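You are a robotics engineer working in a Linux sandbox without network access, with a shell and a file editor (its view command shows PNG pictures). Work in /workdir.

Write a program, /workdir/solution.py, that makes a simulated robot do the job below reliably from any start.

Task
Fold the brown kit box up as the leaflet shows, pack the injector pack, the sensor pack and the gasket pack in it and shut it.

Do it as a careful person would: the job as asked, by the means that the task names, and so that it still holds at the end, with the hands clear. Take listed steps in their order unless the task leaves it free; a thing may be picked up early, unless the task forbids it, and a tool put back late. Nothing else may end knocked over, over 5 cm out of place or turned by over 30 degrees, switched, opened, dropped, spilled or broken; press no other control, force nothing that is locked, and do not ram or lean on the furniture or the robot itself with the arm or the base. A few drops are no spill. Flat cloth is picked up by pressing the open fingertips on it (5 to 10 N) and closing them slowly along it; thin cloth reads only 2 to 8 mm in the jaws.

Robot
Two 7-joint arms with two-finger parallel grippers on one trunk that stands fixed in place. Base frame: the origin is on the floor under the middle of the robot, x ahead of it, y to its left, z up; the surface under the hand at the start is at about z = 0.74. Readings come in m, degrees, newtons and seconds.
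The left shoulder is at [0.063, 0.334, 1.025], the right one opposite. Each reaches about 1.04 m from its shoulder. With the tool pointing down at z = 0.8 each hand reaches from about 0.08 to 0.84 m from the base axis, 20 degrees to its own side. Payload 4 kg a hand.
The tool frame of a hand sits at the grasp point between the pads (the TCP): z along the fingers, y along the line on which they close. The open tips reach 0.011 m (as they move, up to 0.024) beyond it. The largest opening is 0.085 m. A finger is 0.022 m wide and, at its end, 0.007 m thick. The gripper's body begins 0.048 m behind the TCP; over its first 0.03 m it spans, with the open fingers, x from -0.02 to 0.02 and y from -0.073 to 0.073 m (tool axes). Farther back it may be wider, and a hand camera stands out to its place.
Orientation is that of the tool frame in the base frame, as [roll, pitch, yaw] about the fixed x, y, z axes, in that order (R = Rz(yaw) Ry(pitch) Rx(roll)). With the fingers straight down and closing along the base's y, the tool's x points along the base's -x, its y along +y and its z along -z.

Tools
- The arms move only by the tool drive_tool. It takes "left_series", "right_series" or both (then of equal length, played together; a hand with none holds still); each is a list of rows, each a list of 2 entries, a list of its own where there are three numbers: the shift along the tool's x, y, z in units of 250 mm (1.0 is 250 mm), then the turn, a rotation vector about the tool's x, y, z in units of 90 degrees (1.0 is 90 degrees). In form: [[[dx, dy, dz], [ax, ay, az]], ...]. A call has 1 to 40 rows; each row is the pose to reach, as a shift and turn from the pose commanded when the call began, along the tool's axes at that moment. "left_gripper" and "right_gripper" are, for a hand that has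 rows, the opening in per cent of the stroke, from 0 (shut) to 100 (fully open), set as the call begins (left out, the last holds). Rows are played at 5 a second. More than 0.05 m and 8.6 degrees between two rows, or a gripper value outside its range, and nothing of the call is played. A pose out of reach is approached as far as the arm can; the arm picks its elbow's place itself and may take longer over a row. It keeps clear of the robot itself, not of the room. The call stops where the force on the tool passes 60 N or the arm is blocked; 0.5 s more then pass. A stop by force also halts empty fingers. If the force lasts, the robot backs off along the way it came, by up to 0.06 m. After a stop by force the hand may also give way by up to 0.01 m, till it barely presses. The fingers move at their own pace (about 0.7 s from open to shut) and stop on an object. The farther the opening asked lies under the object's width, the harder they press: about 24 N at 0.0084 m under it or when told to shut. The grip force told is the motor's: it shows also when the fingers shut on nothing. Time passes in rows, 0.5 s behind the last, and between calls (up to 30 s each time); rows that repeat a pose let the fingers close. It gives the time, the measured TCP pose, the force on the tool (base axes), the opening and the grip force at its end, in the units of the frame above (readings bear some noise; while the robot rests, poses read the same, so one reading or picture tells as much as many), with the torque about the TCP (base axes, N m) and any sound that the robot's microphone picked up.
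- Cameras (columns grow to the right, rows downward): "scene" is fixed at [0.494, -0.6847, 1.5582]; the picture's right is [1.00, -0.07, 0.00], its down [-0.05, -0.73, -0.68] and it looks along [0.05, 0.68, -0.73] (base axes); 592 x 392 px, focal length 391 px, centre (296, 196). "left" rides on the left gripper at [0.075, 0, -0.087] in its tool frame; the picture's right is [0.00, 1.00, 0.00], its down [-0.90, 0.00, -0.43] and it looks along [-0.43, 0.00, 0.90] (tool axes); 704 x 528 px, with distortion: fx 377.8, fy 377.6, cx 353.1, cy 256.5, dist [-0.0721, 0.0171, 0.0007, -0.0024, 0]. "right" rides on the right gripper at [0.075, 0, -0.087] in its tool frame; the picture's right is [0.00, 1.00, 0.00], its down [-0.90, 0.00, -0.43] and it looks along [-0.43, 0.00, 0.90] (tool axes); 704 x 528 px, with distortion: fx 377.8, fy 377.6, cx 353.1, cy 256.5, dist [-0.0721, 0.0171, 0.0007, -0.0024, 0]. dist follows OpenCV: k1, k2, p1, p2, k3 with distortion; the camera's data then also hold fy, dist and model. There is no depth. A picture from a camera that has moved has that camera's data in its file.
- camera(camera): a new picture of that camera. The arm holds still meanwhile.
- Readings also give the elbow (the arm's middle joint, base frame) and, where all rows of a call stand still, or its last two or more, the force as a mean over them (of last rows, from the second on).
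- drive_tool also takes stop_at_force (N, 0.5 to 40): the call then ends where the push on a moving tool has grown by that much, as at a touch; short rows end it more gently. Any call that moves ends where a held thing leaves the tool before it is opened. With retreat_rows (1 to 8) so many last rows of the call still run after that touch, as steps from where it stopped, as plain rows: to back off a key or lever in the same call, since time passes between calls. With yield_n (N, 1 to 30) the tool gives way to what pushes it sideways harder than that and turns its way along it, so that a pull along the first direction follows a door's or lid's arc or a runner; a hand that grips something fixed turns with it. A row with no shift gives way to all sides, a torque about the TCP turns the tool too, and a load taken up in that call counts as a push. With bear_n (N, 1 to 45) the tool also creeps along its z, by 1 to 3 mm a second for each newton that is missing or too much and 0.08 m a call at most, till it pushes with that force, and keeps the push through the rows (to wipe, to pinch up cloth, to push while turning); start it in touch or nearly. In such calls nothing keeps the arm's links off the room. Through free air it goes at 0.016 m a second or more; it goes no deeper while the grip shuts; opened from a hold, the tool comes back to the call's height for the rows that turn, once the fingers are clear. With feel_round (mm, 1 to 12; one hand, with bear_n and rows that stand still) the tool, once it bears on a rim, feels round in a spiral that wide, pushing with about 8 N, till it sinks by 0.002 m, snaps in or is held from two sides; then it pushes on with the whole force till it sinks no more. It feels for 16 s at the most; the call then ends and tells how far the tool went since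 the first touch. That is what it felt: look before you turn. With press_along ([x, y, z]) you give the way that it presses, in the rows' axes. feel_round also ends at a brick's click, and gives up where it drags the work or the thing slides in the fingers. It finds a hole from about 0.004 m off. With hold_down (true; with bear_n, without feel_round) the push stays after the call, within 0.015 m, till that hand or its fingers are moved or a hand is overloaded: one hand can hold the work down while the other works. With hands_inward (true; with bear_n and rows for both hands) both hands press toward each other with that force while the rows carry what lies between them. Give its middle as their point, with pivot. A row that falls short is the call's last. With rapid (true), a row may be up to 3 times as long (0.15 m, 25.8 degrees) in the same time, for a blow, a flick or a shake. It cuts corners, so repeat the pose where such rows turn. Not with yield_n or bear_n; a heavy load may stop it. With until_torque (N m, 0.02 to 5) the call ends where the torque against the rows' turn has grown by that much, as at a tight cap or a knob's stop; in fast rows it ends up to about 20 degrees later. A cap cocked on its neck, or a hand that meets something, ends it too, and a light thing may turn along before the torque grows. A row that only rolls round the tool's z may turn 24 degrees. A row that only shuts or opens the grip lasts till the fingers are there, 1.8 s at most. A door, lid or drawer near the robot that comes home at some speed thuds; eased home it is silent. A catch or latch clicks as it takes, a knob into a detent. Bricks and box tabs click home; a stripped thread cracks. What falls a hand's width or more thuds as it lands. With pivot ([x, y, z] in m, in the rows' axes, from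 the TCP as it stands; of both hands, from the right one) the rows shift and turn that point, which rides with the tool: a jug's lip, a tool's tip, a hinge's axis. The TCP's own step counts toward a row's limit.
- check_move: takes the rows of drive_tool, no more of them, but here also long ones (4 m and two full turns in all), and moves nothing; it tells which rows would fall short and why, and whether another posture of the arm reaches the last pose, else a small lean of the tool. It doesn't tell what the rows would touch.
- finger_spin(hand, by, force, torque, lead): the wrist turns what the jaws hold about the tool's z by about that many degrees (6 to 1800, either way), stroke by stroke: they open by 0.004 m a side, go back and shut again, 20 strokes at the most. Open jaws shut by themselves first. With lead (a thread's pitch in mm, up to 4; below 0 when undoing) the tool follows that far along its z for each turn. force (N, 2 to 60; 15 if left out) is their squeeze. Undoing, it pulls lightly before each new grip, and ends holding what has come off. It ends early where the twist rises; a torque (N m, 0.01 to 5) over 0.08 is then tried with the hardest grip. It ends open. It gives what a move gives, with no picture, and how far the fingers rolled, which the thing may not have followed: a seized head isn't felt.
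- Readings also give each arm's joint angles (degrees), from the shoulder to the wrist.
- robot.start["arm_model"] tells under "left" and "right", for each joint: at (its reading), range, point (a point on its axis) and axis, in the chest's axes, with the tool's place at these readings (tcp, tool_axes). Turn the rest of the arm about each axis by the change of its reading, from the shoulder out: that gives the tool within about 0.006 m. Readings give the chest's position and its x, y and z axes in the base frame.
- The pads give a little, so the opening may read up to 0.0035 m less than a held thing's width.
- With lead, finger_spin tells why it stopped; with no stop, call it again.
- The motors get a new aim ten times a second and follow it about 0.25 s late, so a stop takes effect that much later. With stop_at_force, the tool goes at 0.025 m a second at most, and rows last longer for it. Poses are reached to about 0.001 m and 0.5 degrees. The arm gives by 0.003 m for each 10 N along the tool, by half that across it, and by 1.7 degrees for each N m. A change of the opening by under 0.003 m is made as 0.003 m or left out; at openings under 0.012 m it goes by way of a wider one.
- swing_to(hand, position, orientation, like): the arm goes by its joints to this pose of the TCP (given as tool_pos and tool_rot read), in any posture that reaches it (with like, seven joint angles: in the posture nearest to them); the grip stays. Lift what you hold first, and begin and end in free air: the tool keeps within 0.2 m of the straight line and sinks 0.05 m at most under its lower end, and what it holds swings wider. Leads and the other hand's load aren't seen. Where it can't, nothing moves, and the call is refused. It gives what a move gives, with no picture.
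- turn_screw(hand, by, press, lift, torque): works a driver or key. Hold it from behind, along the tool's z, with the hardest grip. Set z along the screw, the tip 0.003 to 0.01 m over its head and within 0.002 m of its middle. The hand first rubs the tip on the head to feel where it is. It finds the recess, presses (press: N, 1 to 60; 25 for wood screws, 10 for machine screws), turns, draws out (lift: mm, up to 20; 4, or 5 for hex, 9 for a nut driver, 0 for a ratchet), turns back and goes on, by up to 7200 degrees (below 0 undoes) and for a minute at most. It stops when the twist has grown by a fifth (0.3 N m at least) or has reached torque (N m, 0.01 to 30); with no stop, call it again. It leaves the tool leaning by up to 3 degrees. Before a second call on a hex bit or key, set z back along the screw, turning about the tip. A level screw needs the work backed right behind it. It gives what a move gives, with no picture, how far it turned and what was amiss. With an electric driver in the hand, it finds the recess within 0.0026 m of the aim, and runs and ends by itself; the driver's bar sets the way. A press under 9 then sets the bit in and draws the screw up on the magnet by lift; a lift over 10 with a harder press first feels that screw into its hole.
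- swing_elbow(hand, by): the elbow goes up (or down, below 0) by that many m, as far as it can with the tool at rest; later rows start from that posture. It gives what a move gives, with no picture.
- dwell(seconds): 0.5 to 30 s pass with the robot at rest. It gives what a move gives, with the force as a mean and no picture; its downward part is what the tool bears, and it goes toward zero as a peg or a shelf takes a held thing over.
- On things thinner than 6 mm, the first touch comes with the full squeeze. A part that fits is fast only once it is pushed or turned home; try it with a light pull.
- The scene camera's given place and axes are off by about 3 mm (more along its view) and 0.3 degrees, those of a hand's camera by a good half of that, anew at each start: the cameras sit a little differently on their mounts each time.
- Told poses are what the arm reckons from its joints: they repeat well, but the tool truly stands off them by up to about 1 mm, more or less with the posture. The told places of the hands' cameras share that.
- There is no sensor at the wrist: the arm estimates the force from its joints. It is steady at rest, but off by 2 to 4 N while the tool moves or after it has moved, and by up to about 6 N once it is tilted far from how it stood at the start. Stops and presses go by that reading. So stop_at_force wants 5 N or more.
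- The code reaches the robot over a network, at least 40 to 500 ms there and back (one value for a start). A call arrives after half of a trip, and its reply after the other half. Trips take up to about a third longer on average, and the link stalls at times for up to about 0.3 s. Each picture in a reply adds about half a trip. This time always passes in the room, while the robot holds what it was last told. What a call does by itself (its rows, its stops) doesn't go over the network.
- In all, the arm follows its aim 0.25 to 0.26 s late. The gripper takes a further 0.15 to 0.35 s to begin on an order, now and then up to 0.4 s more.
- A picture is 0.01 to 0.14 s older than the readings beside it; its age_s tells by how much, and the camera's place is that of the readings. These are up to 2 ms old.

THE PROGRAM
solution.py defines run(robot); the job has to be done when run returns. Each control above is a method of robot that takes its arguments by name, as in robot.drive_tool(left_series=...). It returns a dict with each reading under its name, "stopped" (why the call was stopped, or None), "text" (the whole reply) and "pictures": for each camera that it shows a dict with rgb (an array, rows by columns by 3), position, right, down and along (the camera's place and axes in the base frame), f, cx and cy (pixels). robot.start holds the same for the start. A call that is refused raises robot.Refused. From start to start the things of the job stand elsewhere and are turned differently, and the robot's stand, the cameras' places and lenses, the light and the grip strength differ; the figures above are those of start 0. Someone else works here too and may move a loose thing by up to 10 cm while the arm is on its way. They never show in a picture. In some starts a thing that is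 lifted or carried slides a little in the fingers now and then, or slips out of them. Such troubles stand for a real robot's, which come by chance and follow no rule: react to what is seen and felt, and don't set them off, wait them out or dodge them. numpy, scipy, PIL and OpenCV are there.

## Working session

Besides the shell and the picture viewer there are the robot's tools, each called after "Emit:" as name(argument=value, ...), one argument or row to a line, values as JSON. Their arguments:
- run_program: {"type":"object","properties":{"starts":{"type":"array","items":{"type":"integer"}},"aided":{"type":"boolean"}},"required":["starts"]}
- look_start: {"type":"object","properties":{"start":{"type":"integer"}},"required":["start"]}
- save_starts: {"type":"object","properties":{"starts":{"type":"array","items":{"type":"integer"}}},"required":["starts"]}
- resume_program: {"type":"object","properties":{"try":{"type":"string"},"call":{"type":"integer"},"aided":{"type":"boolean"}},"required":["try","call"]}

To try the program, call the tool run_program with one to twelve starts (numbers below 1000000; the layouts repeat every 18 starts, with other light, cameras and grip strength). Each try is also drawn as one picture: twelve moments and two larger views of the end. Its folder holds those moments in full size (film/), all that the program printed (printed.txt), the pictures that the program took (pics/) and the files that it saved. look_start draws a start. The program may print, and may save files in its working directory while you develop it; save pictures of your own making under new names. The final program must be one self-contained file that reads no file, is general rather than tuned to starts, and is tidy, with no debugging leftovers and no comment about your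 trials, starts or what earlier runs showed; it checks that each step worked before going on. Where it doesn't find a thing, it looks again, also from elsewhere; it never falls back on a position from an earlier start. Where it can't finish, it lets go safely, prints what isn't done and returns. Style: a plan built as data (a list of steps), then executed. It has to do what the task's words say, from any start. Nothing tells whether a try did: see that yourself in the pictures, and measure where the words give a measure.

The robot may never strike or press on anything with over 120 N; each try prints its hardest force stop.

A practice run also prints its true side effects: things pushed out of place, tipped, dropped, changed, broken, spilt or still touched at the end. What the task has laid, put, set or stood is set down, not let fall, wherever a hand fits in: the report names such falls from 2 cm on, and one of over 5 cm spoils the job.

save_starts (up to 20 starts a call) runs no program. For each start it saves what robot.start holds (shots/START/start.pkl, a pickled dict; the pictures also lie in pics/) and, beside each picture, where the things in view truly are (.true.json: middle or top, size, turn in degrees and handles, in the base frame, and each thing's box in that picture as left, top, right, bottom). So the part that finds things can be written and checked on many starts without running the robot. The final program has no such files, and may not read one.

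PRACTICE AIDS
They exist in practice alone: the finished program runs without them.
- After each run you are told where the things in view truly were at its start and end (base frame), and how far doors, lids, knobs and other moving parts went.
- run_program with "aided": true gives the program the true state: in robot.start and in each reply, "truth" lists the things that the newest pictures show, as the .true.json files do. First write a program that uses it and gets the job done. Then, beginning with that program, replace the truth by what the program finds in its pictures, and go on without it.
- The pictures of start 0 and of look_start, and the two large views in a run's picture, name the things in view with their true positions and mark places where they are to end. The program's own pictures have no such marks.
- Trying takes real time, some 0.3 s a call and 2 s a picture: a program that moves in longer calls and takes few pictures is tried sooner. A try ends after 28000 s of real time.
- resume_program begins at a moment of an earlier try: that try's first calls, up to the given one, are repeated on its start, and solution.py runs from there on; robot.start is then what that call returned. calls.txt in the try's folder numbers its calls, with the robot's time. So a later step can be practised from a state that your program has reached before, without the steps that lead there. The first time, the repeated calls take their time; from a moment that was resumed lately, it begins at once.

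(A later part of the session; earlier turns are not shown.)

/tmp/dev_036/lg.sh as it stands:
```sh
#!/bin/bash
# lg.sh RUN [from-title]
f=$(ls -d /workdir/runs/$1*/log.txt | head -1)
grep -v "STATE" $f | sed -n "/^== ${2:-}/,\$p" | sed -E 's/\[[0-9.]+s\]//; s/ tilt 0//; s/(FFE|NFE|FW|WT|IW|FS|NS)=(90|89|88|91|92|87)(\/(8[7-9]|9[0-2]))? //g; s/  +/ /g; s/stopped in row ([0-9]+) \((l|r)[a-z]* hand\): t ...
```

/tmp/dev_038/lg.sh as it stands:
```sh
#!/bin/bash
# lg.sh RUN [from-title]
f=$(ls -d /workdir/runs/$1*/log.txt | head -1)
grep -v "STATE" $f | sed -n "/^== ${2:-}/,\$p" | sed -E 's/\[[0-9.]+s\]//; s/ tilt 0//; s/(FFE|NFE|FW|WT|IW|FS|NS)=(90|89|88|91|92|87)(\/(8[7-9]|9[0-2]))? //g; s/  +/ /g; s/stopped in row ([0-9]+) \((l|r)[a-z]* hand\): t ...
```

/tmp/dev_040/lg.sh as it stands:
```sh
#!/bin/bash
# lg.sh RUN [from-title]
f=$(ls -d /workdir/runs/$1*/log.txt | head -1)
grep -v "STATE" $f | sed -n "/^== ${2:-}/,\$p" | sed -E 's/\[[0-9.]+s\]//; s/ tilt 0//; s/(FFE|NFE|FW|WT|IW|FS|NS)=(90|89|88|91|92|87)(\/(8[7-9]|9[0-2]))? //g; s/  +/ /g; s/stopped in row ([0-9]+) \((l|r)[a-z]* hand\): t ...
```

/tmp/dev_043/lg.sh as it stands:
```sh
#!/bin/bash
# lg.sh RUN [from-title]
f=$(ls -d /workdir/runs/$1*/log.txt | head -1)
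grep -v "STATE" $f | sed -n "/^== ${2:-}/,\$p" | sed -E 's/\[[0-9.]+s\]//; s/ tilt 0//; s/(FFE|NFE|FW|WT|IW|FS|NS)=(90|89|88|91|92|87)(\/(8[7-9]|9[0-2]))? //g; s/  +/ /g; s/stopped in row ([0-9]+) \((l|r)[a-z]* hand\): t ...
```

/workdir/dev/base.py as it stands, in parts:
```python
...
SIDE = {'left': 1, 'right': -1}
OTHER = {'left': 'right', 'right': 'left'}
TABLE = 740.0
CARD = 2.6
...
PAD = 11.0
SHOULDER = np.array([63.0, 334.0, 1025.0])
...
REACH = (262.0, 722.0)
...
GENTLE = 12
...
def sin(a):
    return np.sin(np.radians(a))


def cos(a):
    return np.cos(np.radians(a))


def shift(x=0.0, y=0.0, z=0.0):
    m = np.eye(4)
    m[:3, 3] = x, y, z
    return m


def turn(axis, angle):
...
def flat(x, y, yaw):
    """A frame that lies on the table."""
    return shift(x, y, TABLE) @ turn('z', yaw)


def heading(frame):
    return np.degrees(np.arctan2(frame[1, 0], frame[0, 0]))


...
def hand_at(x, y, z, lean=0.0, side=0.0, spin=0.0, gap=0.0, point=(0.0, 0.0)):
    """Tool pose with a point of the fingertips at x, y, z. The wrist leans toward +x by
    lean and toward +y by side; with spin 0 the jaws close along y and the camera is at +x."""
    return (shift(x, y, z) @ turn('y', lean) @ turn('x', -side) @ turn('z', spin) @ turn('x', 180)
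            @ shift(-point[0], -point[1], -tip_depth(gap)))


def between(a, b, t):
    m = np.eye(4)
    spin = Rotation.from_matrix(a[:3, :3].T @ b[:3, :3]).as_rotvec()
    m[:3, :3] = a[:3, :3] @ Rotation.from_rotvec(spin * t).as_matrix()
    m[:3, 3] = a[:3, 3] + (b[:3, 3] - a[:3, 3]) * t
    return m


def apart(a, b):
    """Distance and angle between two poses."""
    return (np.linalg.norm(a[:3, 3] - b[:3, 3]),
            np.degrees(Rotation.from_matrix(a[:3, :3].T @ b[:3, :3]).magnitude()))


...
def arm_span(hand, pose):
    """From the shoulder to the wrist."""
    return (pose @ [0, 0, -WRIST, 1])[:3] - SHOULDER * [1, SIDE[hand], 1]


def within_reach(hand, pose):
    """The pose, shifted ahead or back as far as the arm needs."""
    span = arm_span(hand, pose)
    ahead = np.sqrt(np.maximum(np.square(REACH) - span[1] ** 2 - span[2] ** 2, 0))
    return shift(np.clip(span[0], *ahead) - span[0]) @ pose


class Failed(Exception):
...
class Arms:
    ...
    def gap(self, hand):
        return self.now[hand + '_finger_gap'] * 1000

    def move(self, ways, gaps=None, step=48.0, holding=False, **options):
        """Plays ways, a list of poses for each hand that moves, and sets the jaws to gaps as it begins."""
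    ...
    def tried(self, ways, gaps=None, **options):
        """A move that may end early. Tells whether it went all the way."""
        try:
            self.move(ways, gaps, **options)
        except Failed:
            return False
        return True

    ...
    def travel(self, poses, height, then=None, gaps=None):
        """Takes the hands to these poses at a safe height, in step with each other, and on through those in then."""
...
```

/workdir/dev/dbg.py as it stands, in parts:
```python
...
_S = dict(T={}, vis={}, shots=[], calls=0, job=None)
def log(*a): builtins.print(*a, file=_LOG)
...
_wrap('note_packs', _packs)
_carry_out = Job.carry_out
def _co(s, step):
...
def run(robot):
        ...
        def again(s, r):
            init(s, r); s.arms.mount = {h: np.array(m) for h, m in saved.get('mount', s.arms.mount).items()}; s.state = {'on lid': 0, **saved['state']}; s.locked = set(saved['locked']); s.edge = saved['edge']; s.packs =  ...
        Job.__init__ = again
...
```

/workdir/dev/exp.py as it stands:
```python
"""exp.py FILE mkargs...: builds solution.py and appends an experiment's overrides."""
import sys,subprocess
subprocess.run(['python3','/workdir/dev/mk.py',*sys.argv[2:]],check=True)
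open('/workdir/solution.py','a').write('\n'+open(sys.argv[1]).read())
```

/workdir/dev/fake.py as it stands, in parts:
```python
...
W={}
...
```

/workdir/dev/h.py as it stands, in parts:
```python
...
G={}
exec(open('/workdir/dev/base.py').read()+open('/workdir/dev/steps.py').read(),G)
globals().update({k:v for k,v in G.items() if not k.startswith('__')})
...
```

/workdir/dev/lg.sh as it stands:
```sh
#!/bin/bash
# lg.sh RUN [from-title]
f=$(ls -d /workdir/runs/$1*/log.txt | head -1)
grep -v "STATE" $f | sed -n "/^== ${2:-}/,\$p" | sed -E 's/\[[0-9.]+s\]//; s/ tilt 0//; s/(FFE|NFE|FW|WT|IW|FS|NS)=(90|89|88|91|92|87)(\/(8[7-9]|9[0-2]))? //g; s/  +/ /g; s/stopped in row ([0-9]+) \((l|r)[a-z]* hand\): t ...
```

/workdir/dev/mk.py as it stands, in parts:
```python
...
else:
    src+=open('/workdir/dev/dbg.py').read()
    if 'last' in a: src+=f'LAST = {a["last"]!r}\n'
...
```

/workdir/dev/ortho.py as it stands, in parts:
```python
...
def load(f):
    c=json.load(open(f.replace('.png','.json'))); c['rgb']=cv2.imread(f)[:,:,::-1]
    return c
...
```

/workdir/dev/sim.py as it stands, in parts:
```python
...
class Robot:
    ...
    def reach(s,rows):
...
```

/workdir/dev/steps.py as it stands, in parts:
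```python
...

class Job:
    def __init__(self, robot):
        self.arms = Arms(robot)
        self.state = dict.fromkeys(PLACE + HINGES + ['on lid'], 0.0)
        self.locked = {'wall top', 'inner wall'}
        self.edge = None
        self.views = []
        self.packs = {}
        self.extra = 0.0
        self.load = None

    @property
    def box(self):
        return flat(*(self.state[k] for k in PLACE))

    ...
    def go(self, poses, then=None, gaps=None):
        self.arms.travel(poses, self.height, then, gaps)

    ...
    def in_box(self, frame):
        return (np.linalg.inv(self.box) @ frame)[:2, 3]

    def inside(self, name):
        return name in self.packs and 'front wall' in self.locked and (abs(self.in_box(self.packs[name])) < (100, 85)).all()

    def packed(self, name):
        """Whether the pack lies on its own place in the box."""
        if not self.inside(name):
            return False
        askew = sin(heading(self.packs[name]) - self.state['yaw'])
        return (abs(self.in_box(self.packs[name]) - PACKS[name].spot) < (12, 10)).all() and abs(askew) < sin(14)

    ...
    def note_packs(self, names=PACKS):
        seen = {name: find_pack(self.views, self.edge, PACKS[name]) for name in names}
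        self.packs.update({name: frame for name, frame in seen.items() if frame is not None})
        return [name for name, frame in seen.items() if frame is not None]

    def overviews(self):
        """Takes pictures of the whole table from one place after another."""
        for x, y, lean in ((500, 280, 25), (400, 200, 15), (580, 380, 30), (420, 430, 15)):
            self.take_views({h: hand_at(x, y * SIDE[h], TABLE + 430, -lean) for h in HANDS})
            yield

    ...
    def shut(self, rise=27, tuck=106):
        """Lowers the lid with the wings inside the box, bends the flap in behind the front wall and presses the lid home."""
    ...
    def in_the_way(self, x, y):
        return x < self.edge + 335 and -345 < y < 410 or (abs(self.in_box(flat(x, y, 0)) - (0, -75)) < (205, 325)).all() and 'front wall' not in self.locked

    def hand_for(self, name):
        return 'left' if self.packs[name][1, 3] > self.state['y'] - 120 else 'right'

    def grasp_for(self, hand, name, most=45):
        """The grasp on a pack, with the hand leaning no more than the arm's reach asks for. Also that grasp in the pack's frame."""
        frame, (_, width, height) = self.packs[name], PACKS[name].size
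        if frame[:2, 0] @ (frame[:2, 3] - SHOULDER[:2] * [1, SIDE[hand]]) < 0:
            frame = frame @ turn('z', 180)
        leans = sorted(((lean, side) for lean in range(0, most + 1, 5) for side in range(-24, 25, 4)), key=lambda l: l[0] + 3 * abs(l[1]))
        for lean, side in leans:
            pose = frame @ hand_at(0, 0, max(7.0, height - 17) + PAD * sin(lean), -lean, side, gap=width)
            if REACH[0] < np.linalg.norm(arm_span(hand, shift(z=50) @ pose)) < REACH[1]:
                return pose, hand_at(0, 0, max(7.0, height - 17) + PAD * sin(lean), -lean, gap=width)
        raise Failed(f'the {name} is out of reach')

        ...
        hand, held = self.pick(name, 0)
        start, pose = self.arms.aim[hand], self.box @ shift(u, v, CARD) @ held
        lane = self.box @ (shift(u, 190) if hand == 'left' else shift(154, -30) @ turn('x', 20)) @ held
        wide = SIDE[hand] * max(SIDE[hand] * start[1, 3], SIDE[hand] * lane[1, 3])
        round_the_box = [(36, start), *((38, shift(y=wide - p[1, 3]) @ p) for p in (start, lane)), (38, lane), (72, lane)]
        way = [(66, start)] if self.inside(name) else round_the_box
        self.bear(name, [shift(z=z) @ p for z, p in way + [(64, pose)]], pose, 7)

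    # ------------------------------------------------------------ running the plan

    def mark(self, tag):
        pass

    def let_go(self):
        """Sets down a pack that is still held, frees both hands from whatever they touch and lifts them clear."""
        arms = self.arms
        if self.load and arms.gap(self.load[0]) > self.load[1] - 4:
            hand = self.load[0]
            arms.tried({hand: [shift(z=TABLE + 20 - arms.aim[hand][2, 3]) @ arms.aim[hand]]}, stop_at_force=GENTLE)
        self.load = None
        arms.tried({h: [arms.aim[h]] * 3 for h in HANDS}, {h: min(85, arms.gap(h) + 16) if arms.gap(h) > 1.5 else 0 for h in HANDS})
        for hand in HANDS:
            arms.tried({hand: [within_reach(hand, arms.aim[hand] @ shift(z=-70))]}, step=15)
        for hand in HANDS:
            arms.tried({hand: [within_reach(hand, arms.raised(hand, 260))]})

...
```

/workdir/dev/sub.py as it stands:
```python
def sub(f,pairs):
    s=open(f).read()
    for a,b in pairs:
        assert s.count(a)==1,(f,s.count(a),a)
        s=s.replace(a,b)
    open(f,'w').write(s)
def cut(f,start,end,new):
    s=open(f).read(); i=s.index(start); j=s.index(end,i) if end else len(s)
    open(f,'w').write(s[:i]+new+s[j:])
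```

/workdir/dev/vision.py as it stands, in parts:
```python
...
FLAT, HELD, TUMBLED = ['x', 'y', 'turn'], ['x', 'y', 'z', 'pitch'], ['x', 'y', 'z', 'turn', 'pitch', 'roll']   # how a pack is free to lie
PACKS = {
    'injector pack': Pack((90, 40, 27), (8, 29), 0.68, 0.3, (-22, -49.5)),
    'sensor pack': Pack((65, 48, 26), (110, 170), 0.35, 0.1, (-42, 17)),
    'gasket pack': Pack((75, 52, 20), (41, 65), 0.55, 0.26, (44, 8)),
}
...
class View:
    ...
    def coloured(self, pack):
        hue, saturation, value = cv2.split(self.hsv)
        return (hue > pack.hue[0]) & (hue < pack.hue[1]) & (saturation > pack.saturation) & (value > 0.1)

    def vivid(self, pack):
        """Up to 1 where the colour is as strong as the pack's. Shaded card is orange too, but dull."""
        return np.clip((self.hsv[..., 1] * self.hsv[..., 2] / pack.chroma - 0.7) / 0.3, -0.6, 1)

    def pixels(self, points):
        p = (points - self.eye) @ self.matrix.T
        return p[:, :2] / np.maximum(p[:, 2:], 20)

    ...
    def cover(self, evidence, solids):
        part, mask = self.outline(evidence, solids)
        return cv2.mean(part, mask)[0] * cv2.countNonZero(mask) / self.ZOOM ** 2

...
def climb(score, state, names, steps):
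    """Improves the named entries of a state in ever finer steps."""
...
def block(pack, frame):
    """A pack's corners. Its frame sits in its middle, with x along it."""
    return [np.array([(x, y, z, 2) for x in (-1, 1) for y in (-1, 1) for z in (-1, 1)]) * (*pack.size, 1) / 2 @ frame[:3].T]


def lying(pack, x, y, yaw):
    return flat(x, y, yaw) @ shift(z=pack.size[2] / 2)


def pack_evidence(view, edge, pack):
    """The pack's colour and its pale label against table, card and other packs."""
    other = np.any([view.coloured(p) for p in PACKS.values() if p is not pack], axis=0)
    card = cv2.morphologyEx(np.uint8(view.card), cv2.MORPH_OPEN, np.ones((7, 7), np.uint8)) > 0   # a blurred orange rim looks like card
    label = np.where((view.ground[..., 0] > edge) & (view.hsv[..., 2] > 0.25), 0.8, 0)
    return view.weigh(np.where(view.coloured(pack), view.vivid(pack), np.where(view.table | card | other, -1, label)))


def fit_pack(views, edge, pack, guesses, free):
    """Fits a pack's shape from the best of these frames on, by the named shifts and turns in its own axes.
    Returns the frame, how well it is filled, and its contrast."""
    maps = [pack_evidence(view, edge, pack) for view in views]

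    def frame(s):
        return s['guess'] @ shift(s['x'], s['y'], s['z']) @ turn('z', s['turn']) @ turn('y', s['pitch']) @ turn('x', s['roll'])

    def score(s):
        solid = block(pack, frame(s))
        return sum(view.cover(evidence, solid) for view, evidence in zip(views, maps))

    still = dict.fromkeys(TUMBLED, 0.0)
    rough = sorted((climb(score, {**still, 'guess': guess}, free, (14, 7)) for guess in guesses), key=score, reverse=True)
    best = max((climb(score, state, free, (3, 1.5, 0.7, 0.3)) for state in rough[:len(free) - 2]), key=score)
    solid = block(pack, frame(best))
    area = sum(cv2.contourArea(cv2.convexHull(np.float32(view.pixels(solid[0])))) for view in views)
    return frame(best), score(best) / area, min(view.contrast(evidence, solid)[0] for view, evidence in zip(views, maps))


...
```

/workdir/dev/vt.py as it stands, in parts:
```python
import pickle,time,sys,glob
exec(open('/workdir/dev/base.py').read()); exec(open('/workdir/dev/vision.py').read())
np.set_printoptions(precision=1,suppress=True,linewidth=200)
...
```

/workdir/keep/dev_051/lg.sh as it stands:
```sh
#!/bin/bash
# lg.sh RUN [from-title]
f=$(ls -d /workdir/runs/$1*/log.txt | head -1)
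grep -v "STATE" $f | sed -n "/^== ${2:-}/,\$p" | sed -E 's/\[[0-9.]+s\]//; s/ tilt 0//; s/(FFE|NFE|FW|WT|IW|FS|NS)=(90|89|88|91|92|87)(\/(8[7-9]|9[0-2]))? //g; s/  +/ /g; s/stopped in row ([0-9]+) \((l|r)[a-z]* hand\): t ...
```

```bash
cd /workdir; cat > /tmp/e7.py <<'E'
exec(open('/workdir/dev/sub.py').read())
open('/workdir/dev/vision.py','a').write('''

def find_tumbled(views, edge, pack, rough):
    """The frame of a pack that may lean on something, lie on its side or stand on end."""
    rests = [(0, 0, 0), (25, 0, 0), (22, 35, 0), (22, -35, 0), (10, 0, 90), (25, 90, 0)]
    guesses = [rough @ turn('z', a) @ shift(z=z) @ turn('y', pitch) @ turn('x', roll) for a in range(0, 180, 45) for z, pitch, roll in rests]
    frame = fit_pack(views, edge, pack, guesses, TUMBLED)[0]
    level = abs(frame[2, 2]) > cos(14) and frame[2, 3] < rough[2, 3] + 10
    return lying(pack, *frame[:2, 3], heading(frame)) if level else frame


def find_held(view, edge, pack, expected):
    """The frame of a pack between the jaws, which may have slid or tipped there."""
    return fit_pack([view], edge, pack, [expected @ shift(x) for x in (0, -20, 20, -40, 40)], HELD)[0]
''')
cut('/workdir/dev/steps.py','    def grasp_for(','    # ------------------------------------------------------------ running','''    def grasp_for(self, hand, name):
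        """The grasp on a pack: across its width, or by its faces if it lies on its side. The hand leans no more than its reach asks for."""
        frame, size = self.packs[name], np.array(PACKS[name].size)
        across = 1 if abs(frame[2, 1]) < 0.7 else 2
        y = frame[:3, across]
        x = np.cross(y, (0, 0, 1)) / np.linalg.norm(y[:2])
        sign = np.sign(x @ (frame[:3, 3] - SHOULDER * [1, SIDE[hand], 1]))
        level = shift(*frame[:3, 3])
        level[:3, :3] = np.column_stack([sign * x, sign * y, np.cross(x, y)])
        frame = min((frame @ turn('x', a) @ turn('z', b) for a in (0, 180) for b in (0, 180)), key=lambda f: apart(f, level)[1])
        top = 1 / max(abs(level[:3, 2] @ frame[:3, :3]) * 2 / size)
        leans = sorted(((lean, side) for lean in range(0, 46, 5) for side in range(-24, 25, 4)), key=lambda l: l[0] + 3 * abs(l[1]))
        for lean, side in leans:
            pose, square = (level @ hand_at(0, 0, max(7 - top, top - 17) + PAD * sin(lean), -lean, s, gap=size[across]) for s in (side, 0))
            if reaches(hand, shift(z=50) @ pose):
                return Grasp(hand, frame, pose, level[:3, 2], size[across], np.linalg.inv(frame) @ square)
        raise Failed(f'the {name} is out of reach')

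    def inspect(self, name):
        """Takes a close look at a pack, from a second place too if it may have tumbled. Returns the grasp on it."""
        arms, seen = self.arms, name in self.packs
        for _ in range(5):
            if not seen and not any(self.note_packs([name]) for _ in self.overviews()):
                break
            hand, before = self.hand_for(name), self.packs[name]
            aside = hand_at(self.edge + 150, 380 * SIDE[OTHER[hand]], TABLE + 280)
            hover = within_reach(hand, shift(z=100) @ self.grasp_for(hand, name).pose)
            arms.travel({hand: hover, OTHER[hand]: within_reach(OTHER[hand], aside)}, 260, gaps={hand: 85})
            self.views = [arms.view(hand)]
            seen = self.note_packs([name])
            if seen and apart(before, self.packs[name])[0] < 30:
                if name in self.upset:
                    arms.move({hand: [within_reach(hand, shift(0, 70 * SIDE[hand], 20) @ hover)]})
                    self.packs[name] = find_tumbled(self.views + [arms.view(hand)], self.edge, PACKS[name], self.packs[name])
                return self.grasp_for(hand, name)
        raise Failed(f'the {name} was not found')

    def pick(self, name, square=False):
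        """Takes a pack by its middle. If it is to be held square under an upright hand, it may have to be set aside first."""
        arms = self.arms
        for _ in range(6):
            grasp = hand, frame, pose, up, width, held = self.inspect(name)
            if square and held[2, 2] > -0.999:
                self.set_aside(name)
                continue
            opening, above = (width + 9, 50) if self.by_the_box(name) else (width + 26, 25)
            arms.move({hand: [shift(*up * z) @ pose for z in (65, above)]}, {hand: opening})
            if arms.tried({hand: [pose]}, stop_at_force=GENTLE):
                arms.move({hand: [pose] * 3}, {hand: width - 6})
                self.mark('held')
                if abs(arms.gap(hand) - width + 1) < 3 and apart(frame, find_held(arms.view(hand), self.edge, PACKS[name], frame))[0] < 10:
                    self.load = grasp
                    return grasp
                arms.move({hand: [pose] * 3}, {hand: opening})
            arms.move({hand: [shift(*up * 65) @ pose]})
            self.upset.add(name)
        raise Failed(f'the {name} could not be taken')

    def holding(self):
        return self.load and self.arms.gap(self.load.hand) > self.load.width - 4

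    def bear(self, name, way):
        """Carries the held pack along the way."""
        del self.packs[name]
        self.upset.add(name)
        self.arms.move({self.load.hand: [shift(z=12) @ self.load.pose] + way}, step=30, holding=True)
        if not self.holding():
            raise Failed(f'the {name} slipped out')

    def set_down(self, name, way, pose, room):
        """Lowers the held pack to the pose and lets it go. With no pose, or if something is in its place, it is taken back along the way."""
        arms, hand = self.arms, self.load.hand
        if pose is not None:
            arms.tried({hand: [shift(z=way[-1][2, 3] - pose[2, 3]) @ pose, pose]}, holding=True, stop_at_force=GENTLE)
        self.mark('down')
        if pose is None or arms.pose(hand)[2, 3] - pose[2, 3] > 14:
            if self.holding():
                arms.move({hand: way[::-1]}, step=30, holding=True)
            raise Failed(f'the {name} did not get to its place')
        pose = arms.aim[hand]
        arms.move({hand: [pose] * 3 + [pose @ shift(z=-25), within_reach(hand, shift(z=55) @ pose @ shift(z=-25))]}, {hand: self.load.width + room})
        self.load = None

    def set_aside(self, name):
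        """Lays a pack flat on the nearest bare place that is out of the way and easy to reach."""
        pack = PACKS[name]
        spots = [(x, y) for x in np.arange(self.edge + 85, 720, 25) for y in (*range(440, 620, 20), *range(-380, -560, -20))]
        for _ in self.overviews():
            self.note_packs([name])
            bare = [s for s in spots if s[1] * SIDE[self.hand_for(name)] > 0 and not self.in_the_way(*s)
                    and any(view.bare(*s, 68) for view in self.views)]
            if bare:
                break
        else:
            raise Failed(f'there is no room for the {name}')
        hand, frame, start, _, _, held = self.pick(name)
        lean = apart(hand_at(0, 0, 0), held)[1]
        tool = between(hand_at(0, 0, 0), held, 46 / max(lean, 46))   # a pack that the hand cannot lay quite flat tips over the rest
        corners = block(pack, tool @ np.linalg.inv(held))[0]
        tool = shift(*-corners.mean(0)[:2], -corners[:, 2].min()) @ tool
        poses = [flat(*s, 0) @ tool for s in bare if s[1] * SIDE[hand] > 0 and reaches(hand, flat(*s, 0) @ shift(z=36) @ tool)]
        if not poses:
            raise Failed(f'there is no room for the {name}')
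        pose = min(poses, key=lambda p: apart(p, start)[0])
        high = 70 if self.by_the_box(name) else 36
        way = [shift(z=high) @ start, shift(z=high) @ between(start, pose, 0.5), shift(z=36) @ pose]
        self.bear(name, way)
        self.set_down(name, way, pose, 20 if lean < 46 else 6)
        self.packs[name] = lying(pack, *(pose @ np.linalg.inv(held))[:2, 3], 0)
        if lean < 46:
            self.upset.discard(name)

    def pack(self, name):
        """Carries a pack low, round the lid, and sets it down in the box."""
        if self.packed(name):
            return
        pack, (u, v) = PACKS[name], PACKS[name].spot
        hand, _, start, _, _, held = self.pick(name, square=True)
        base = self.box @ shift(z=pack.size[2] / 2)
        place = base @ shift(u, v, CARD)
        lane = base @ (shift(u, 190) if hand == 'left' else shift(154, -30) @ turn('x', 20)) @ held
        wide = SIDE[hand] * max(SIDE[hand] * start[1, 3], SIDE[hand] * lane[1, 3])
        round_the_box = [(36, start), *((38, shift(y=wide - p[1, 3]) @ p) for p in (start, lane)), (38, lane), (72, lane)]
        way = [shift(z=z) @ p for z, p in ([(66, start)] if self.by_the_box(name) else round_the_box) + [(64, place @ held)]]
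        self.bear(name, way)
        view = self.arms.view(hand)
        expected = self.arms.aim[hand] @ np.linalg.inv(held)
        slid = np.linalg.inv(find_held(view, self.edge, pack, expected)) @ expected
        off = apart(slid, np.eye(4))
        self.mark(f'slid {slid[:3, 3]} {off[1]:.1f}')
        pose = place @ held if np.less(off, (5, 8)).all() else place @ shift(y=-slid[1, 3]) @ slid @ held if np.less(off, (25, 25)).all() else None
        self.set_down(name, way, pose, 7)
        self.upset.discard(name)

''')
sub('/workdir/dev/steps.py',[('''class Job:
''','''# frame: the pack's; pose: the tool's; up: the way out; held: the tool's pose in the pack's frame once the jaws are shut.
Grasp = namedtuple('Grasp', 'hand frame pose up width held')


class Job:
'''),
('''        self.extra = 0.0
        self.load = None
''','''        self.upset = set()
        self.extra = 0.0
        self.load = None
'''),
('''    def hand_for(self, name):
''','''    def by_the_box(self, name):
        u, v = self.in_box(self.packs[name])
        return 'front wall' in self.locked and abs(u) < 170 and -110 < v < 150

    def hand_for(self, name):
'''),
('''        if self.load and arms.gap(self.load[0]) > self.load[1] - 4:
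            hand = self.load[0]
''','''        if self.holding():
            hand = self.load.hand
''')])
sub('/workdir/dev/base.py',[('''def within_reach(''','''def reaches(hand, pose):
    return REACH[0] < np.linalg.norm(arm_span(hand, pose)) < REACH[1]


def within_reach(''')])
sub('/workdir/dev/dbg.py',[("{k: flat(*v) for k, v in saved['packs'].items()}","{k: lying(PACKS[k], *v) for k, v in saved['packs'].items()}"),
('''_carry_out = Job.carry_out''','''def _fr(f): return f'{f[:3, 3]} yaw {heading(f):.0f} pitch {np.degrees(np.arcsin(-f[2, 0])):.0f} roll {np.degrees(np.arcsin(f[2, 1])):.0f}'
def _pk(name):
    old = globals()[name]
    def new(view, edge, pack, given):
        r = old(view, edge, pack, given); t = _S['T'].get([n for n, p in PACKS.items() if p is pack][0], {})
        log(f'  {name[5:]} #{_S["calls"]}', _fr(r), '| given', _fr(given), '| true', np.multiply(t.get('centre', 0), 1000), t.get('yaw'), t.get('tilt'))
        return r
    globals()[name] = new
_pk('find_held'); _pk('find_tumbled')
_carry_out = Job.carry_out''')])
E
python3 /tmp/e7.py; cat dev/fake.py | head -40; python3 dev/mk.py "resume=049_start46:pack the inj" "last=pack the gasket pack"
```

```text
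"""Dry run with the IK model."""
__name__='x'
exec(open('/workdir/dev/ev.py').read())
EDGES=json.load(open('/workdir/dev/edges.json'))
class V:
    axes=np.eye(3)
    def bare(s,x,y,r): return all(np.linalg.norm(f[:2,3]-(x,y))>r+40 for f in W['packs'].values())
Arms.view=lambda s,h:V()
W={}
def find_edge(v): return W['edge']
def find_box(v,e,st,scanned=(),refined=()): return {**st,'fit':1,'z':0,'lid slope':st['back wall']+st['lid']}
def find_pack(v,e,p): return W['packs'][[n for n in PACKS if PACKS[n] is p][0]]
def _search(s): s.state.update(W['box']); return True
Job.search=_search; np.linalg.lstsq=lambda *a,**k:(np.zeros(8),[0])
_bear=Job.bear
def bear(s,name,way,pose,room):
    _bear(s,name,way,pose,room); W['packs'][name]=flat(pose[0,3],pose[1,3],0); W['log'].append(f'{name[:3]}>{pose[:2,3]}')
Job.bear=bear
_co=Job.carry_out
def co(s,step):
    R.gaps=[]; r=s.arms.robot; r.trace={h:[] for h in HANDS}; r.poses={h:[] for h in HANDS}; _co(s,step); s.state.update(AFTER.get(step.title,{}))
    if R.gaps and min(R.gaps)[0]<float(os.environ.get('CL',20)): print(f'\n    {step.title}: clear {min(R.gaps)[0]:.0f}',*min(R.gaps)[1:],end='')
    for h in HANDS:
        T=np.array(r.trace[h])
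        if len(T):
            D=[np.linalg.norm(arm_span(h,p)) for p in r.poses[h]]
            if T[:,5].min()<0 or T[:,7].max()>1.5 or T[:,8].max()>35 or abs(T[:,6]).max()>172 or max(D)>728 or min(D)<252:
                print(f'    {step.title} {h}: j6>{T[:,5].min():.0f} j7 {abs(T[:,6]).max():.0f} err {T[:,7].max():.0f} dq {T[:,8].max():.0f} at',T[T[:,8].argmax(),:7],f'd[{min(D):.0f},{max(D):.0f}]')
Job.carry_out=co
for n in map(int,sys.argv[1:] or range(18)):
    T={}
    for f in glob.glob(f'/workdir/shots/{n}/pics/*.true.json'):
        d=json.load(open(f)); T.update({t['name']:t for t in (d if isinstance(d,list) else d['things'])})
    c=T['brown kit box']; W.update(log=[],edge=round(EDGES[str(n)]/50)*50+3,box=dict(x=c['centre'][0]*1000,y=c['centre'][1]*1000,yaw=c['yaw']%360-180),packs={k:flat(T[k]['centre'][0]*1000,T[k]['centre'][1]*1000,T[k]['yaw']) for k in PACKS})
    st=pickle.load(open(f'/workdir/shots/{n}/start.pkl','rb'))
    r=R({h:st[h+'_joint angles'] for h in HANDS}); print('---',n,'edge',W['edge'],end=' '); run(r); print(f'   t={r.t:.0f} calls={r.calls}',*W['log'])
resume 049_start46 call 195
1314 lines
```

Emit:
resume_program(
  try="049_start46",
  call=195,
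  aided=true,
)

```text
start 46: the program ran to its end; ended at 604 s after 61 calls; force stops 0; side effects: none; picture: runs/052_start46/film.png
truly, at the start (base frame, m): brown kit box middle [0.569, 0.06, 0.741], turned -177.0 degrees; injector pack middle [0.703, 0.377, 0.753], turned 29.0 degrees; brown kit box inside top [0.569, 0.058, 0.743], turned -177.0 degrees; sensor pack middle [0.554, 0.41, 0.753], turned -2.0 degrees; gasket pack middle [0.678, -0.412, 0.75], turned -141.0 degrees; brown kit box inner wall middle [0.56, 0.232, 0.741], turned to -0.0 degrees (shut 90.0, open 0.0); brown kit box wall top middle [0.562, 0.203, 0.741], turned to -0.0 degrees (shut 90.0, open 0.0); brown kit box front wall middle [0.563, 0.173, 0.741], turned to -0.0 degrees (shut 90.0, open 0.0); brown kit box right lid wing middle [0.462, -0.17, 0.741], turned to 0.0 degrees (shut 90.0, open 0.0); brown kit box right back ear middle [0.446, -0.059, 0.741], turned to 0.0 degrees (shut 90.0, open 0.0); brown kit box left front ear middle [0.691, 0.178, 0.741], turned to -0.0 degrees (shut 90.0, open 0.0); brown kit box right front ear middle [0.435, 0.166, 0.741], turned to -0.0 degrees (shut 90.0, open 0.0); brown kit box lid middle [0.579, -0.161, 0.741], turned to 0.0 degrees (shut 90.0, open 0.0); brown kit box back wall middle [0.574, -0.053, 0.741], turned to -0.0 degrees (shut 90.0, open 0.0); brown kit box right side middle [0.441, 0.054, 0.741], turned to 0.0 degrees (shut 90.0, open 0.0); brown kit box lid flap middle [0.585, -0.265, 0.741], turned to 0.0 degrees (shut 90.0, open 0.0)
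truly, at the end (base frame, m): brown kit box middle [0.483, 0.058, 0.741], turned 180.0 degrees; injector pack middle [0.462, 0.009, 0.756], turned 0.0 degrees; brown kit box inside top [0.483, 0.057, 0.743], turned 180.0 degrees; sensor pack middle [0.444, 0.076, 0.756], turned 0.0 degrees; gasket pack middle [0.527, 0.067, 0.753], turned -180.0 degrees; brown kit box lid flap middle [0.483, -0.217, 0.87], turned to 58.6 degrees (shut 90.0, open 0.0); brown kit box left lid wing middle [0.579, -0.139, 0.828], turned to 94.4 degrees (shut 90.0, open 0.0); brown kit box lid middle [0.483, -0.145, 0.808], turned to -1.7 degrees (shut 90.0, open 0.0); brown kit box wall top middle [0.483, 0.142, 0.795], turned to 87.1 degrees (shut 90.0, open 0.0); brown kit box right lid wing middle [0.389, -0.138, 0.828], turned to 97.1 degrees (shut 90.0, open 0.0); brown kit box front wall middle [0.483, 0.145, 0.768], turned to 89.5 degrees (shut 90.0, open 0.0); brown kit box inner wall middle [0.483, 0.138, 0.769], turned to 92.1 degrees (shut 90.0, open 0.0); brown kit box left front ear middle [0.556, 0.142, 0.768], turned to 89.6 degrees (shut 90.0, open 0.0); brown kit box left back ear middle [0.556, -0.026, 0.768], turned to 87.2 degrees (shut 90.0, open 0.0); brown kit box back wall middle [0.483, -0.051, 0.755], turned to 30.7 degrees (shut 90.0, open 0.0); brown kit box right back ear middle [0.411, -0.027, 0.768], turned to 86.4 degrees (shut 90.0, open 0.0)
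truly, parts that move: brown kit box inner wall turns from 90 (shut) to 0 (open) degrees: -0 at the start, -0 to 106.6 on the way, 92.1 at the end; brown kit box wall top turns from 90 (shut) to 0 (open) degrees: -0 at the start, -0 to 98.3 on the way, 87.1 at the end; brown kit box front wall turns from 90 (shut) to 0 (open) degrees: -0 at the start, -0 to 90.6 on the way, 89.5 at the end; brown kit box right lid wing turns from 90 (shut) to 0 (open) degrees: 0 at the start, 0 to 169.4 on the way, 97.1 at the end; brown kit box right back ear turns from 90 (shut) to 0 (open) degrees: 0 at the start, -59.6 to 151.6 on the way, 86.4 at the end; brown kit box left front ear turns from 90 (shut) to 0 (open) degrees: -0 at the start, -45.4 to 151.4 on the way, 89.6 at the end; brown kit box right front ear turns from 90 (shut) to 0 (open) degrees: -0 at the start, -59.7 to 150.7 on the way, 89.6 at the end; brown kit box lid turns from 90 (shut) to 0 (open) degrees: 0 at the start, -2.1 to 6.7 on the way, -1.7 at the end
The box is folded, packed and shut.
```

```bash
cd /workdir; dev/lg.sh 052 | sed -E 's/(FBE|NBE|IW|WT|FWG|NWG|F|BW|L)=[-0-9/]+ //g'
```

```text
== pack the injector pack #195 t=487 edge=354.0
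 front #198 t=493 box [-0.7 -0.2] -0.6 tilt 29 l[ 2 -1 0]g9.6 r[ 0 0 -2]g84.8
 based #199 t=496 box [-0.7 -0.7] 0.4 l[ 1 0 -1]g9.6 r[-1 0 -1]g84.8
 fit #205 t=505 0.90 at (131,58,-0.2) err (1.7,0.4,-0.2) 
 packs inj [703. 376.6] e[-0. -0.4 -0.7]
 held #210 t=517 box [-1.7 -0.4] 0.2 l[ 0 -1 2]g39.2 r[-1 0 0]g84.8
 held #211 [662.4 355.1 785.3] yaw 28 pitch 88 roll 0 | given [703. 376.6 753.5] yaw 28 pitch -0 roll 0 | true [655. 351. 754.] 29.0 0
 off #214 left [-0.2 0.5 -1.7] 0.2
 packs inj [655.6 350.8] e[ 0.6 -0.2 -0.1]
 packs inj [655.1 350.1] e[ 0.1 -0.9 0.3]
 tumbled #219 [655.5 350.7 753.5] yaw -151 pitch -0 roll 0 | given [655.1 350.1 753.5] yaw -151 pitch -0 roll 0 | true [655. 351. 753.] 29.0 0
 held #222 t=534 box [-1.7 -0.4] 0.2 l[1 0 1]g39.2 r[-1 -1 0]g84.8
 held #223 [654.6 350.2 752.1] yaw 29 pitch 1 roll 0 | given [655.5 350.7 753.5] yaw 29 pitch -0 roll 0 | true [655. 351. 754.] 29.0 0
 held #225 [460.5 8.3 817.5] yaw -0 pitch 1 roll 0 | given [462.5 9. 820.1] yaw -0 pitch -0 roll 0 | true [462. 9. 821.] 0.0 0
 slid [2. 0.7 2.6] 0.9 #225 t=540 box [-1.7 -0.4] 0.2 l[ 1 0 -1]g39.2 r[-1 0 -1]g84.8
 down #226 t=544 box [-1.7 -0.4] 0.2 l[ 2 0 -1]g39.2 r[-1 0 -1]g84.8
 fit #230 t=549 0.90 at (131,58,-0.2) err (1.7,0.4,-0.2) 
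== pack the sensor pack #230 t=549 edge=354.0
 packs sen [588.1 498.9] e[ 0.1 -0.1 -0.7]
 held #235 t=561 box [-1.7 -0.4] 0.2 l[-1 1 0]g47.2 r[ 0 -1 0]g84.8
 held #236 [587.1 498.9 751.7] yaw -1 pitch 0 roll 0 | given [588.1 498.9 753. ] yaw -1 pitch -0 roll 0 | true [588. 499. 753.] 0.0 0
 held #238 [442.8 75.2 819.6] yaw -0 pitch 3 roll 0 | given [442.8 75.6 819.6] yaw -0 pitch -0 roll 0 | true [443. 76. 820.] 0.0 0
 slid [0. 0.4 0. ] 3.0 #238 t=567 box [-1.7 -0.4] 0.2 l[1 1 0]g47.2 r[-1 0 0]g84.8
 down #239 t=571 box [-1.7 -0.4] 0.2 l[0 0 0]g47.2 r[-1 0 0]g84.8
 fit #243 t=576 0.91 at (131,58,-0.2) err (2.0,0.4,-0.2) 
== pack the gasket pack #243 t=576 edge=354.0
 packs gas [ 679. -411.6] e[ 1. 0.4 -0.2]
 held #248 t=588 box [-2. -0.4] 0.2 l[1 0 0]g85.2 r[0 0 1]g51.2
 off #248 right [ 1.5 0.7 -0.1] 0.1
 held #249 [ 679.2 -412.4 749. ] yaw 39 pitch 2 roll 0 | given [ 679. -411.6 750. ] yaw 39 pitch -0 roll 0 | true [ 679. -412. 750.] -141.0 0
 held #251 [526.7 66.2 814.8] yaw -0 pitch 2 roll -0 | given [529. 66.2 816.6] yaw -0 pitch 0 roll -0 | true [527. 66. 817.] -180.0 0
 slid [2.2 0. 1.9] 2.3 #251 t=595 box [-2. -0.4] 0.2 l[ 1 1 -1]g85.2 r[-1 -1 -1]g51.2
 down #252 t=599 box [-2. -0.4] 0.2 l[ 1 1 -1]g85.2 r[-1 0 -1]g51.2
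 fit #256 t=604 0.90 at (131,58,-0.1) err (1.7,0.4,-0.1) 
>> The box is folded, packed and shut.
```

```bash
cd /workdir; cat > /tmp/x1.py <<'E'
DROPS = DROPS_HERE
_bear = Job.bear
def bear(s, name, way):
    todo = DROPS.get(name[:3])
    if todo and np.linalg.norm(s.in_box(way[-1])) < 100:
        u, v, yaw, roll = todo.pop(0); h = s.load.hand
        p = s.box @ shift(u, v, 68 + PACKS[name].size[2] / 2) @ turn('z', yaw) @ turn('x', roll) @ s.load.held
        _bear(s, name, way + [p])
        s.arms.move({h: [p] * 5}, {h: s.load.width + 8})
        t = _S['T'][name]; log('  DROPPED', name, (u, v, yaw), '->', (np.linalg.inv(s.box) @ [*np.multiply(t['centre'], 1000), 1])[:3], t['yaw'], t['tilt'])
        raise Failed('injected drop')
    _bear(s, name, way)
Job.bear = bear
E
sed "s/DROPS_HERE/{'inj': [(-22, 80, 0, 0), (-22, 90, 0, 0)], 'sen': [(-42, 76, 0, 0), (-30, -25, 0, 0)], 'gas': [(98, -10, 0, 20), (80, 0, 0, 0)]}/" /tmp/x1.py > /tmp/x.py; python3 dev/exp.py /tmp/x.py "resume=049_start46:pack the inj" "last=pack the gasket pack"
cat > dev/pl.sh <<'E'
#!/bin/bash
/workdir/dev/lg.sh "$@" | grep -v "^ off \|^ slid\|^ front\|^ based" | sed -E 's/(FBE|NBE|IW|WT|FWG|NWG|F|BW|L)=[-0-9/]+ //g; s/\| given.*\| true/| true/; s/ t=[0-9]+//; s/; the commanded.*//'
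E
chmod +x dev/pl.sh
```

```text
resume 049_start46 call 195
1314 lines
```

Emit:
resume_program(
  try="049_start46",
  call=195,
  aided=true,
)

```text
start 46: the program ran to its end; ended at 807 s after 187 calls; force stops 0; side effects: kit sensor was dropped, not set down; sensor pack was let fall 5 cm into its place; picture: runs/053_start46/film.png
truly, at the start (base frame, m): brown kit box middle [0.569, 0.06, 0.741], turned -177.0 degrees; injector pack middle [0.703, 0.377, 0.753], turned 29.0 degrees; brown kit box inside top [0.569, 0.058, 0.743], turned -177.0 degrees; sensor pack middle [0.554, 0.41, 0.753], turned -2.0 degrees; gasket pack middle [0.678, -0.412, 0.75], turned -141.0 degrees; brown kit box inner wall middle [0.56, 0.232, 0.741], turned to -0.0 degrees (shut 90.0, open 0.0); brown kit box wall top middle [0.562, 0.203, 0.741], turned to -0.0 degrees (shut 90.0, open 0.0); brown kit box front wall middle [0.563, 0.173, 0.741], turned to -0.0 degrees (shut 90.0, open 0.0); brown kit box right lid wing middle [0.462, -0.17, 0.741], turned to 0.0 degrees (shut 90.0, open 0.0); brown kit box right back ear middle [0.446, -0.059, 0.741], turned to 0.0 degrees (shut 90.0, open 0.0); brown kit box left front ear middle [0.691, 0.178, 0.741], turned to -0.0 degrees (shut 90.0, open 0.0); brown kit box right front ear middle [0.435, 0.166, 0.741], turned to -0.0 degrees (shut 90.0, open 0.0); brown kit box lid middle [0.579, -0.161, 0.741], turned to 0.0 degrees (shut 90.0, open 0.0); brown kit box back wall middle [0.574, -0.053, 0.741], turned to -0.0 degrees (shut 90.0, open 0.0); brown kit box right side middle [0.441, 0.054, 0.741], turned to 0.0 degrees (shut 90.0, open 0.0); brown kit box lid flap middle [0.585, -0.265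, 0.741], turned to 0.0 degrees (shut 90.0, open 0.0)
truly, at the end (base frame, m): brown kit box middle [0.484, 0.058, 0.741], turned -180.0 degrees; injector pack middle [0.464, 0.008, 0.756], turned 0.0 degrees; brown kit box inside top [0.484, 0.056, 0.743], turned -180.0 degrees; sensor pack middle [0.444, 0.122, 0.767], turned 0.0 degrees; gasket pack middle [0.678, -0.412, 0.75], turned -141.0 degrees
truly, parts that move: brown kit box inner wall turns from 90 (shut) to 0 (open) degrees: -0 at the start, -0 to 92.8 on the way, 92.1 at the end; brown kit box wall top turns from 90 (shut) to 0 (open) degrees: -0 at the start, -0 to 87.8 on the way, 87.2 at the end; brown kit box front wall turns from 90 (shut) to 0 (open) degrees: -0 at the start, -0 to 89.5 on the way, 89.5 at the end; brown kit box right lid wing turns from 90 (shut) to 0 (open) degrees: 0 at the start, 0 to 97.1 on the way, 97.1 at the end; brown kit box right back ear turns from 90 (shut) to 0 (open) degrees: 0 at the start, 0 to 86.4 on the way, 86.4 at the end; brown kit box left front ear turns from 90 (shut) to 0 (open) degrees: -0 at the start, -0 to 89.6 on the way, 89.6 at the end; brown kit box right front ear turns from 90 (shut) to 0 (open) degrees: -0 at the start, -0 to 89.6 on the way, 89.6 at the end; brown kit box lid turns from 90 (shut) to 0 (open) degrees: 0 at the start, -1.4 to 0 on the way, -1.4 at the end
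pack the injector pack: injected drop
pack the injector pack: injected drop
pack the sensor pack: injected drop
pack the sensor pack: the sensor pack was not found
pack the sensor pack: the sensor pack was not found
pack the sensor pack: the sensor pack was not found
pack the sensor pack: the sensor pack was not found
Stopped (pack the sensor pack). Not done: pack the sensor pack; pack the gasket pack
```

```bash
cd /workdir; dev/pl.sh 053 | tail -n +14
```

```text
 fit #234 0.91 at (132,58,-0.1) err (1.5,0.0,-0.1) 
 packs inj [461.5 85.7] e[-1.5 -0.3 -0.7]
 tumbled #238 [461.8 85.4 753.5] yaw 180 pitch -0 roll 0 | true [463. 86. 756.] 0.0 180
 held #241 box [-1.5 -0. ] 0.1 l[0 0 1]g39.2 r[-1 -1 0]g84.8
 held #242 [461.5 86.1 754.7] yaw -0 pitch 0 roll 0 | true [463. 86. 757.] 0.0 179
 DROPPED injector pack (-22, 90, 0) -> [-19.7 141. 13. ] 1.0 0
>> pack the injector pack: injected drop
 ! #245 stopped in row 2 (left hand): the force on the tool changed by as much as was asked
 fit #253 0.86 at (132,58,-0.1) err (1.5,0.3,-0.1) 
 packs inj [465.7 200.1] e[ 0.7 0.1 -1. ]
 packs inj [464.9 200. ] e[-0.1 -0. -0.2]
 tumbled #260 [465.6 200. 753.5] yaw 1 pitch -0 roll 0 | true [465. 200. 753.] 1.0 0
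 held #263 box [-1.5 -0.3] 0.1 l[1 0 2]g39.2 r[-1 -2 -1]g84.8
 held #264 [464.5 197.5 752.4] yaw 1 pitch 2 roll 0 | true [465. 198. 754.] 1.0 0
 down #266 box [-1.5 -0.3] 0.1 l[ 0 -1 2]g39.2 r[-1 0 0]g84.8
 fit #270 0.89 at (132,58,-0.1) err (1.9,0.0,-0.1) 
 packs inj [514.4 439.8] e[ 0.4 -0.2 -0.6]
 held #275 box [-1.9 -0. ] 0.1 l[0 0 0]g39.2 r[-1 -1 0]g84.8
 held #276 [513.3 439.8 752.4] yaw -1 pitch 1 roll 0 | true [515. 440. 754.] 0.0 0
 held #278 [465.1 7.7 819.1] yaw 0 pitch 6 roll 0 | true [465. 8. 820.] 0.0 0
 down #279 box [-1.9 -0. ] 0.1 l[ 1 0 -1]g39.2 r[-1 1 0]g84.8
 fit #283 0.89 at (132,58,-0.1) err (1.9,0.0,-0.1) 
== pack the sensor pack #283 edge=354.0
 packs sen [588.4 498.7] e[ 0.4 -0.3 -0.6]
 held #288 box [-1.9 -0. ] 0.1 l[2 0 0]g47.2 r[-1 -1 -1]g84.8
 held #289 [587.1 497.2 750. ] yaw -1 pitch 4 roll 0 | true [589. 498. 753.] -1.0 0
 DROPPED sensor pack (-42, 76, 0) -> [-42. 63.9 27. ] 0.0 90
>> pack the sensor pack: injected drop
 fit #300 0.88 at (132,58,-0.1) err (1.9,-0.3,-0.1) 
>> pack the sensor pack: the sensor pack was not found
 fit #320 0.92 at (132,58,-0.2) err (1.9,0.0,-0.2) 
>> pack the sensor pack: the sensor pack was not found
 fit #340 0.92 at (132,58,-0.2) err (1.9,0.0,-0.2) 
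>> pack the sensor pack: the sensor pack was not found
 fit #360 0.90 at (132,58,-0.2) err (1.9,0.0,-0.2) 
>> pack the sensor pack: the sensor pack was not found
>> Stopped (pack the sensor pack). Not done: pack the sensor pack; pack the gasket pack
```

```bash
cd /workdir; cat > /tmp/e8.py <<'E'
exec(open('/workdir/dev/sub.py').read())
cut('/workdir/dev/vision.py','def fit_pack(',None,'''def rests(pack, tumbled):
    """How a pack may lie: flat or, after a fall, also on another, leaning, on its side or on end."""
    length, width, height = pack.size
    others = [{'z': 25}, {'z': 22, 'pitch': 35}, {'z': 22, 'pitch': -35}, {'z': (width - height) / 2, 'roll': 90}, {'z': (length - height) / 2, 'pitch': 90}]
    return [{**rest, 'turn': angle} for rest in [{}] + others * tumbled for angle in range(0, 180, 45)]


def fit_pack(views, edge, pack, base, guesses, free):
    """Fits a pack's shape by the free shifts and turns from the base frame, from the best of the guesses on.
    Returns the frame, how well it is filled, and its contrast."""
    maps = [pack_evidence(view, edge, pack) for view in views]

    def frame(s):
        return base @ shift(s['x'], s['y'], s['z']) @ turn('z', s['turn']) @ turn('y', s['pitch']) @ turn('x', s['roll'])

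    def score(s):
        solid = block(pack, frame(s))
        return sum(view.cover(evidence, solid) for view, evidence in zip(views, maps))

    rough = sorted((climb(score, {**dict.fromkeys(TUMBLED, 0.0), **guess}, free, (14, 7)) for guess in guesses), key=score, reverse=True)
    best = max((climb(score, state, free, (3, 1.5, 0.7, 0.3)) for state in rough[:len(free) - 2]), key=score)
    solid = block(pack, frame(best))
    area = sum(cv2.contourArea(cv2.convexHull(np.float32(view.pixels(solid[0])))) for view in views)
    return frame(best), score(best) / area, min(view.contrast(evidence, solid)[0] for view, evidence in zip(views, maps))


def find_pack(views, edge, pack, tumbled=False):
    """The frame of a pack on the table or in the box, or None. A patch of its colour tells where to fit its shape."""
    found = []
    for view in views:
        ahead = view.clear & (view.ground[..., 0] > edge - 40) & (abs(view.ground[..., 1]) < 710)
        _, labels = cv2.connectedComponents(np.uint8(view.coloured(pack) & (view.vivid(pack) == 1) & ahead))
        sizes = np.bincount(labels[labels > 0], minlength=1)
        for seed in [seed for seed in np.argsort(-sizes)[:3] if sizes[seed] > 25]:
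            spot = view.ground[labels == seed].mean(0)
            spot += (view.eye[:2] - spot) * pack.size[2] / (view.eye[2] - TABLE)
            frame, fill, contrast = fit_pack([view], edge, pack, lying(pack, *spot, 0), rests(pack, tumbled), FLAT)
            if frame[0, 3] > edge and contrast > 0.2 and fill > 0.5:
                found.append((fill, frame))
    return max(found, key=lambda f: f[0])[1] if found else None


def find_tumbled(views, edge, pack, rough):
    """The frame of a pack that may lie in any way, from close pictures of it."""
    base = lying(pack, *rough[:2, 3], 0)
    frame = fit_pack(views, edge, pack, base, rests(pack, True), TUMBLED)[0]
    return lying(pack, *frame[:2, 3], heading(frame)) if abs(frame[2, 2]) > cos(14) and frame[2, 3] < base[2, 3] + 10 else frame


def find_held(view, edge, pack, expected):
    """The frame of a pack between the jaws, which may have slid or tipped there."""
    return fit_pack([view], edge, pack, expected, [{'x': x} for x in (0, -20, 20, -40, 40)], HELD)[0]
''')
sub('/workdir/dev/steps.py',[("find_pack(self.views, self.edge, PACKS[name]) for name in names}","find_pack(self.views, self.edge, PACKS[name], name in self.upset) for name in names}"),
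("        if not self.inside(name):\n            return False","        if not self.inside(name) or name in self.upset:\n            return False"),
("if seen and apart(before, self.packs[name])[0] < 30:","if seen and np.linalg.norm((before - self.packs[name])[:2, 3]) < 30:"),
('''            if arms.tried({hand: [pose]}, stop_at_force=GENTLE):
                arms.move({hand: [pose] * 3}, {hand: width - 6})''','''            room = arms.tried({hand: [pose]}, stop_at_force=GENTLE)
            if room:
                arms.move({hand: [pose] * 3}, {hand: width - 6})'''),
('''            self.upset.add(name)
        raise Failed(f'the {name} could not be taken')
''','''            if not room and self.inside(name) and name in self.upset:
                self.draw_in(name, grasp)
            self.upset.add(name)
        raise Failed(f'the {name} could not be taken')

    def draw_in(self, name, grasp):
        """Makes room for a finger between a pack and a wall: the fingertips press on its top and draw it toward the box's middle."""
        (x, y), top = grasp.frame[:2, 3], block(PACKS[name], grasp.frame)[0][:, 2].max()
        inward = np.sign(grasp.pose[:2, 1] @ (self.box[:2, 3] - (x, y))) * grasp.pose[:2, 1]
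        way = [hand_at(*(x, y) + inward * d, top + z, spin=heading(grasp.pose)) for d, z in ((5, 25), (5, 3), (5, -2), (27, -2), (27, 5), (27, 50))]
        self.arms.move({grasp.hand: way[:1] * 4}, {grasp.hand: 0})
        self.arms.move({grasp.hand: way}, step=5)
''')])
sub('/workdir/dev/fake.py',[("def find_pack(v,e,p):","def find_held(v,e,p,x): return x\ndef find_pack(v,e,p,t=0):"),
('''_bear=Job.bear
def bear(s,name,way,pose,room):
    _bear(s,name,way,pose,room); W['packs'][name]=flat(pose[0,3],pose[1,3],0); W['log'].append(f'{name[:3]}>{pose[:2,3]}')
Job.bear=bear''','''_sd=Job.set_down
def sd(s,name,way,pose,room):
    _sd(s,name,way,pose,room); W['packs'][name]=lying(PACKS[name],pose[0,3],pose[1,3],0); W['log'].append(f'{name[:3]}>{pose[:2,3]}')
Job.set_down=sd'''),("packs={k:flat(T[k]","packs={k:lying(PACKS[k],T[k]")])
E
python3 /tmp/e8.py; sed "s/DROPS_HERE/{'inj': [(-22, 72, 0, 0), (-22, 52, 0, 0)], 'sen': [(-42, 76, 0, 0), (-30, -25, 0, 0)], 'gas': [(98, -10, 0, 20), (80, 0, 0, 0)]}/" /tmp/x1.py > /tmp/x.py; python3 dev/exp.py /tmp/x.py "resume=049_start46:pack the inj" "last=pack the gasket pack"
```

```text
resume 049_start46 call 195
1329 lines
```

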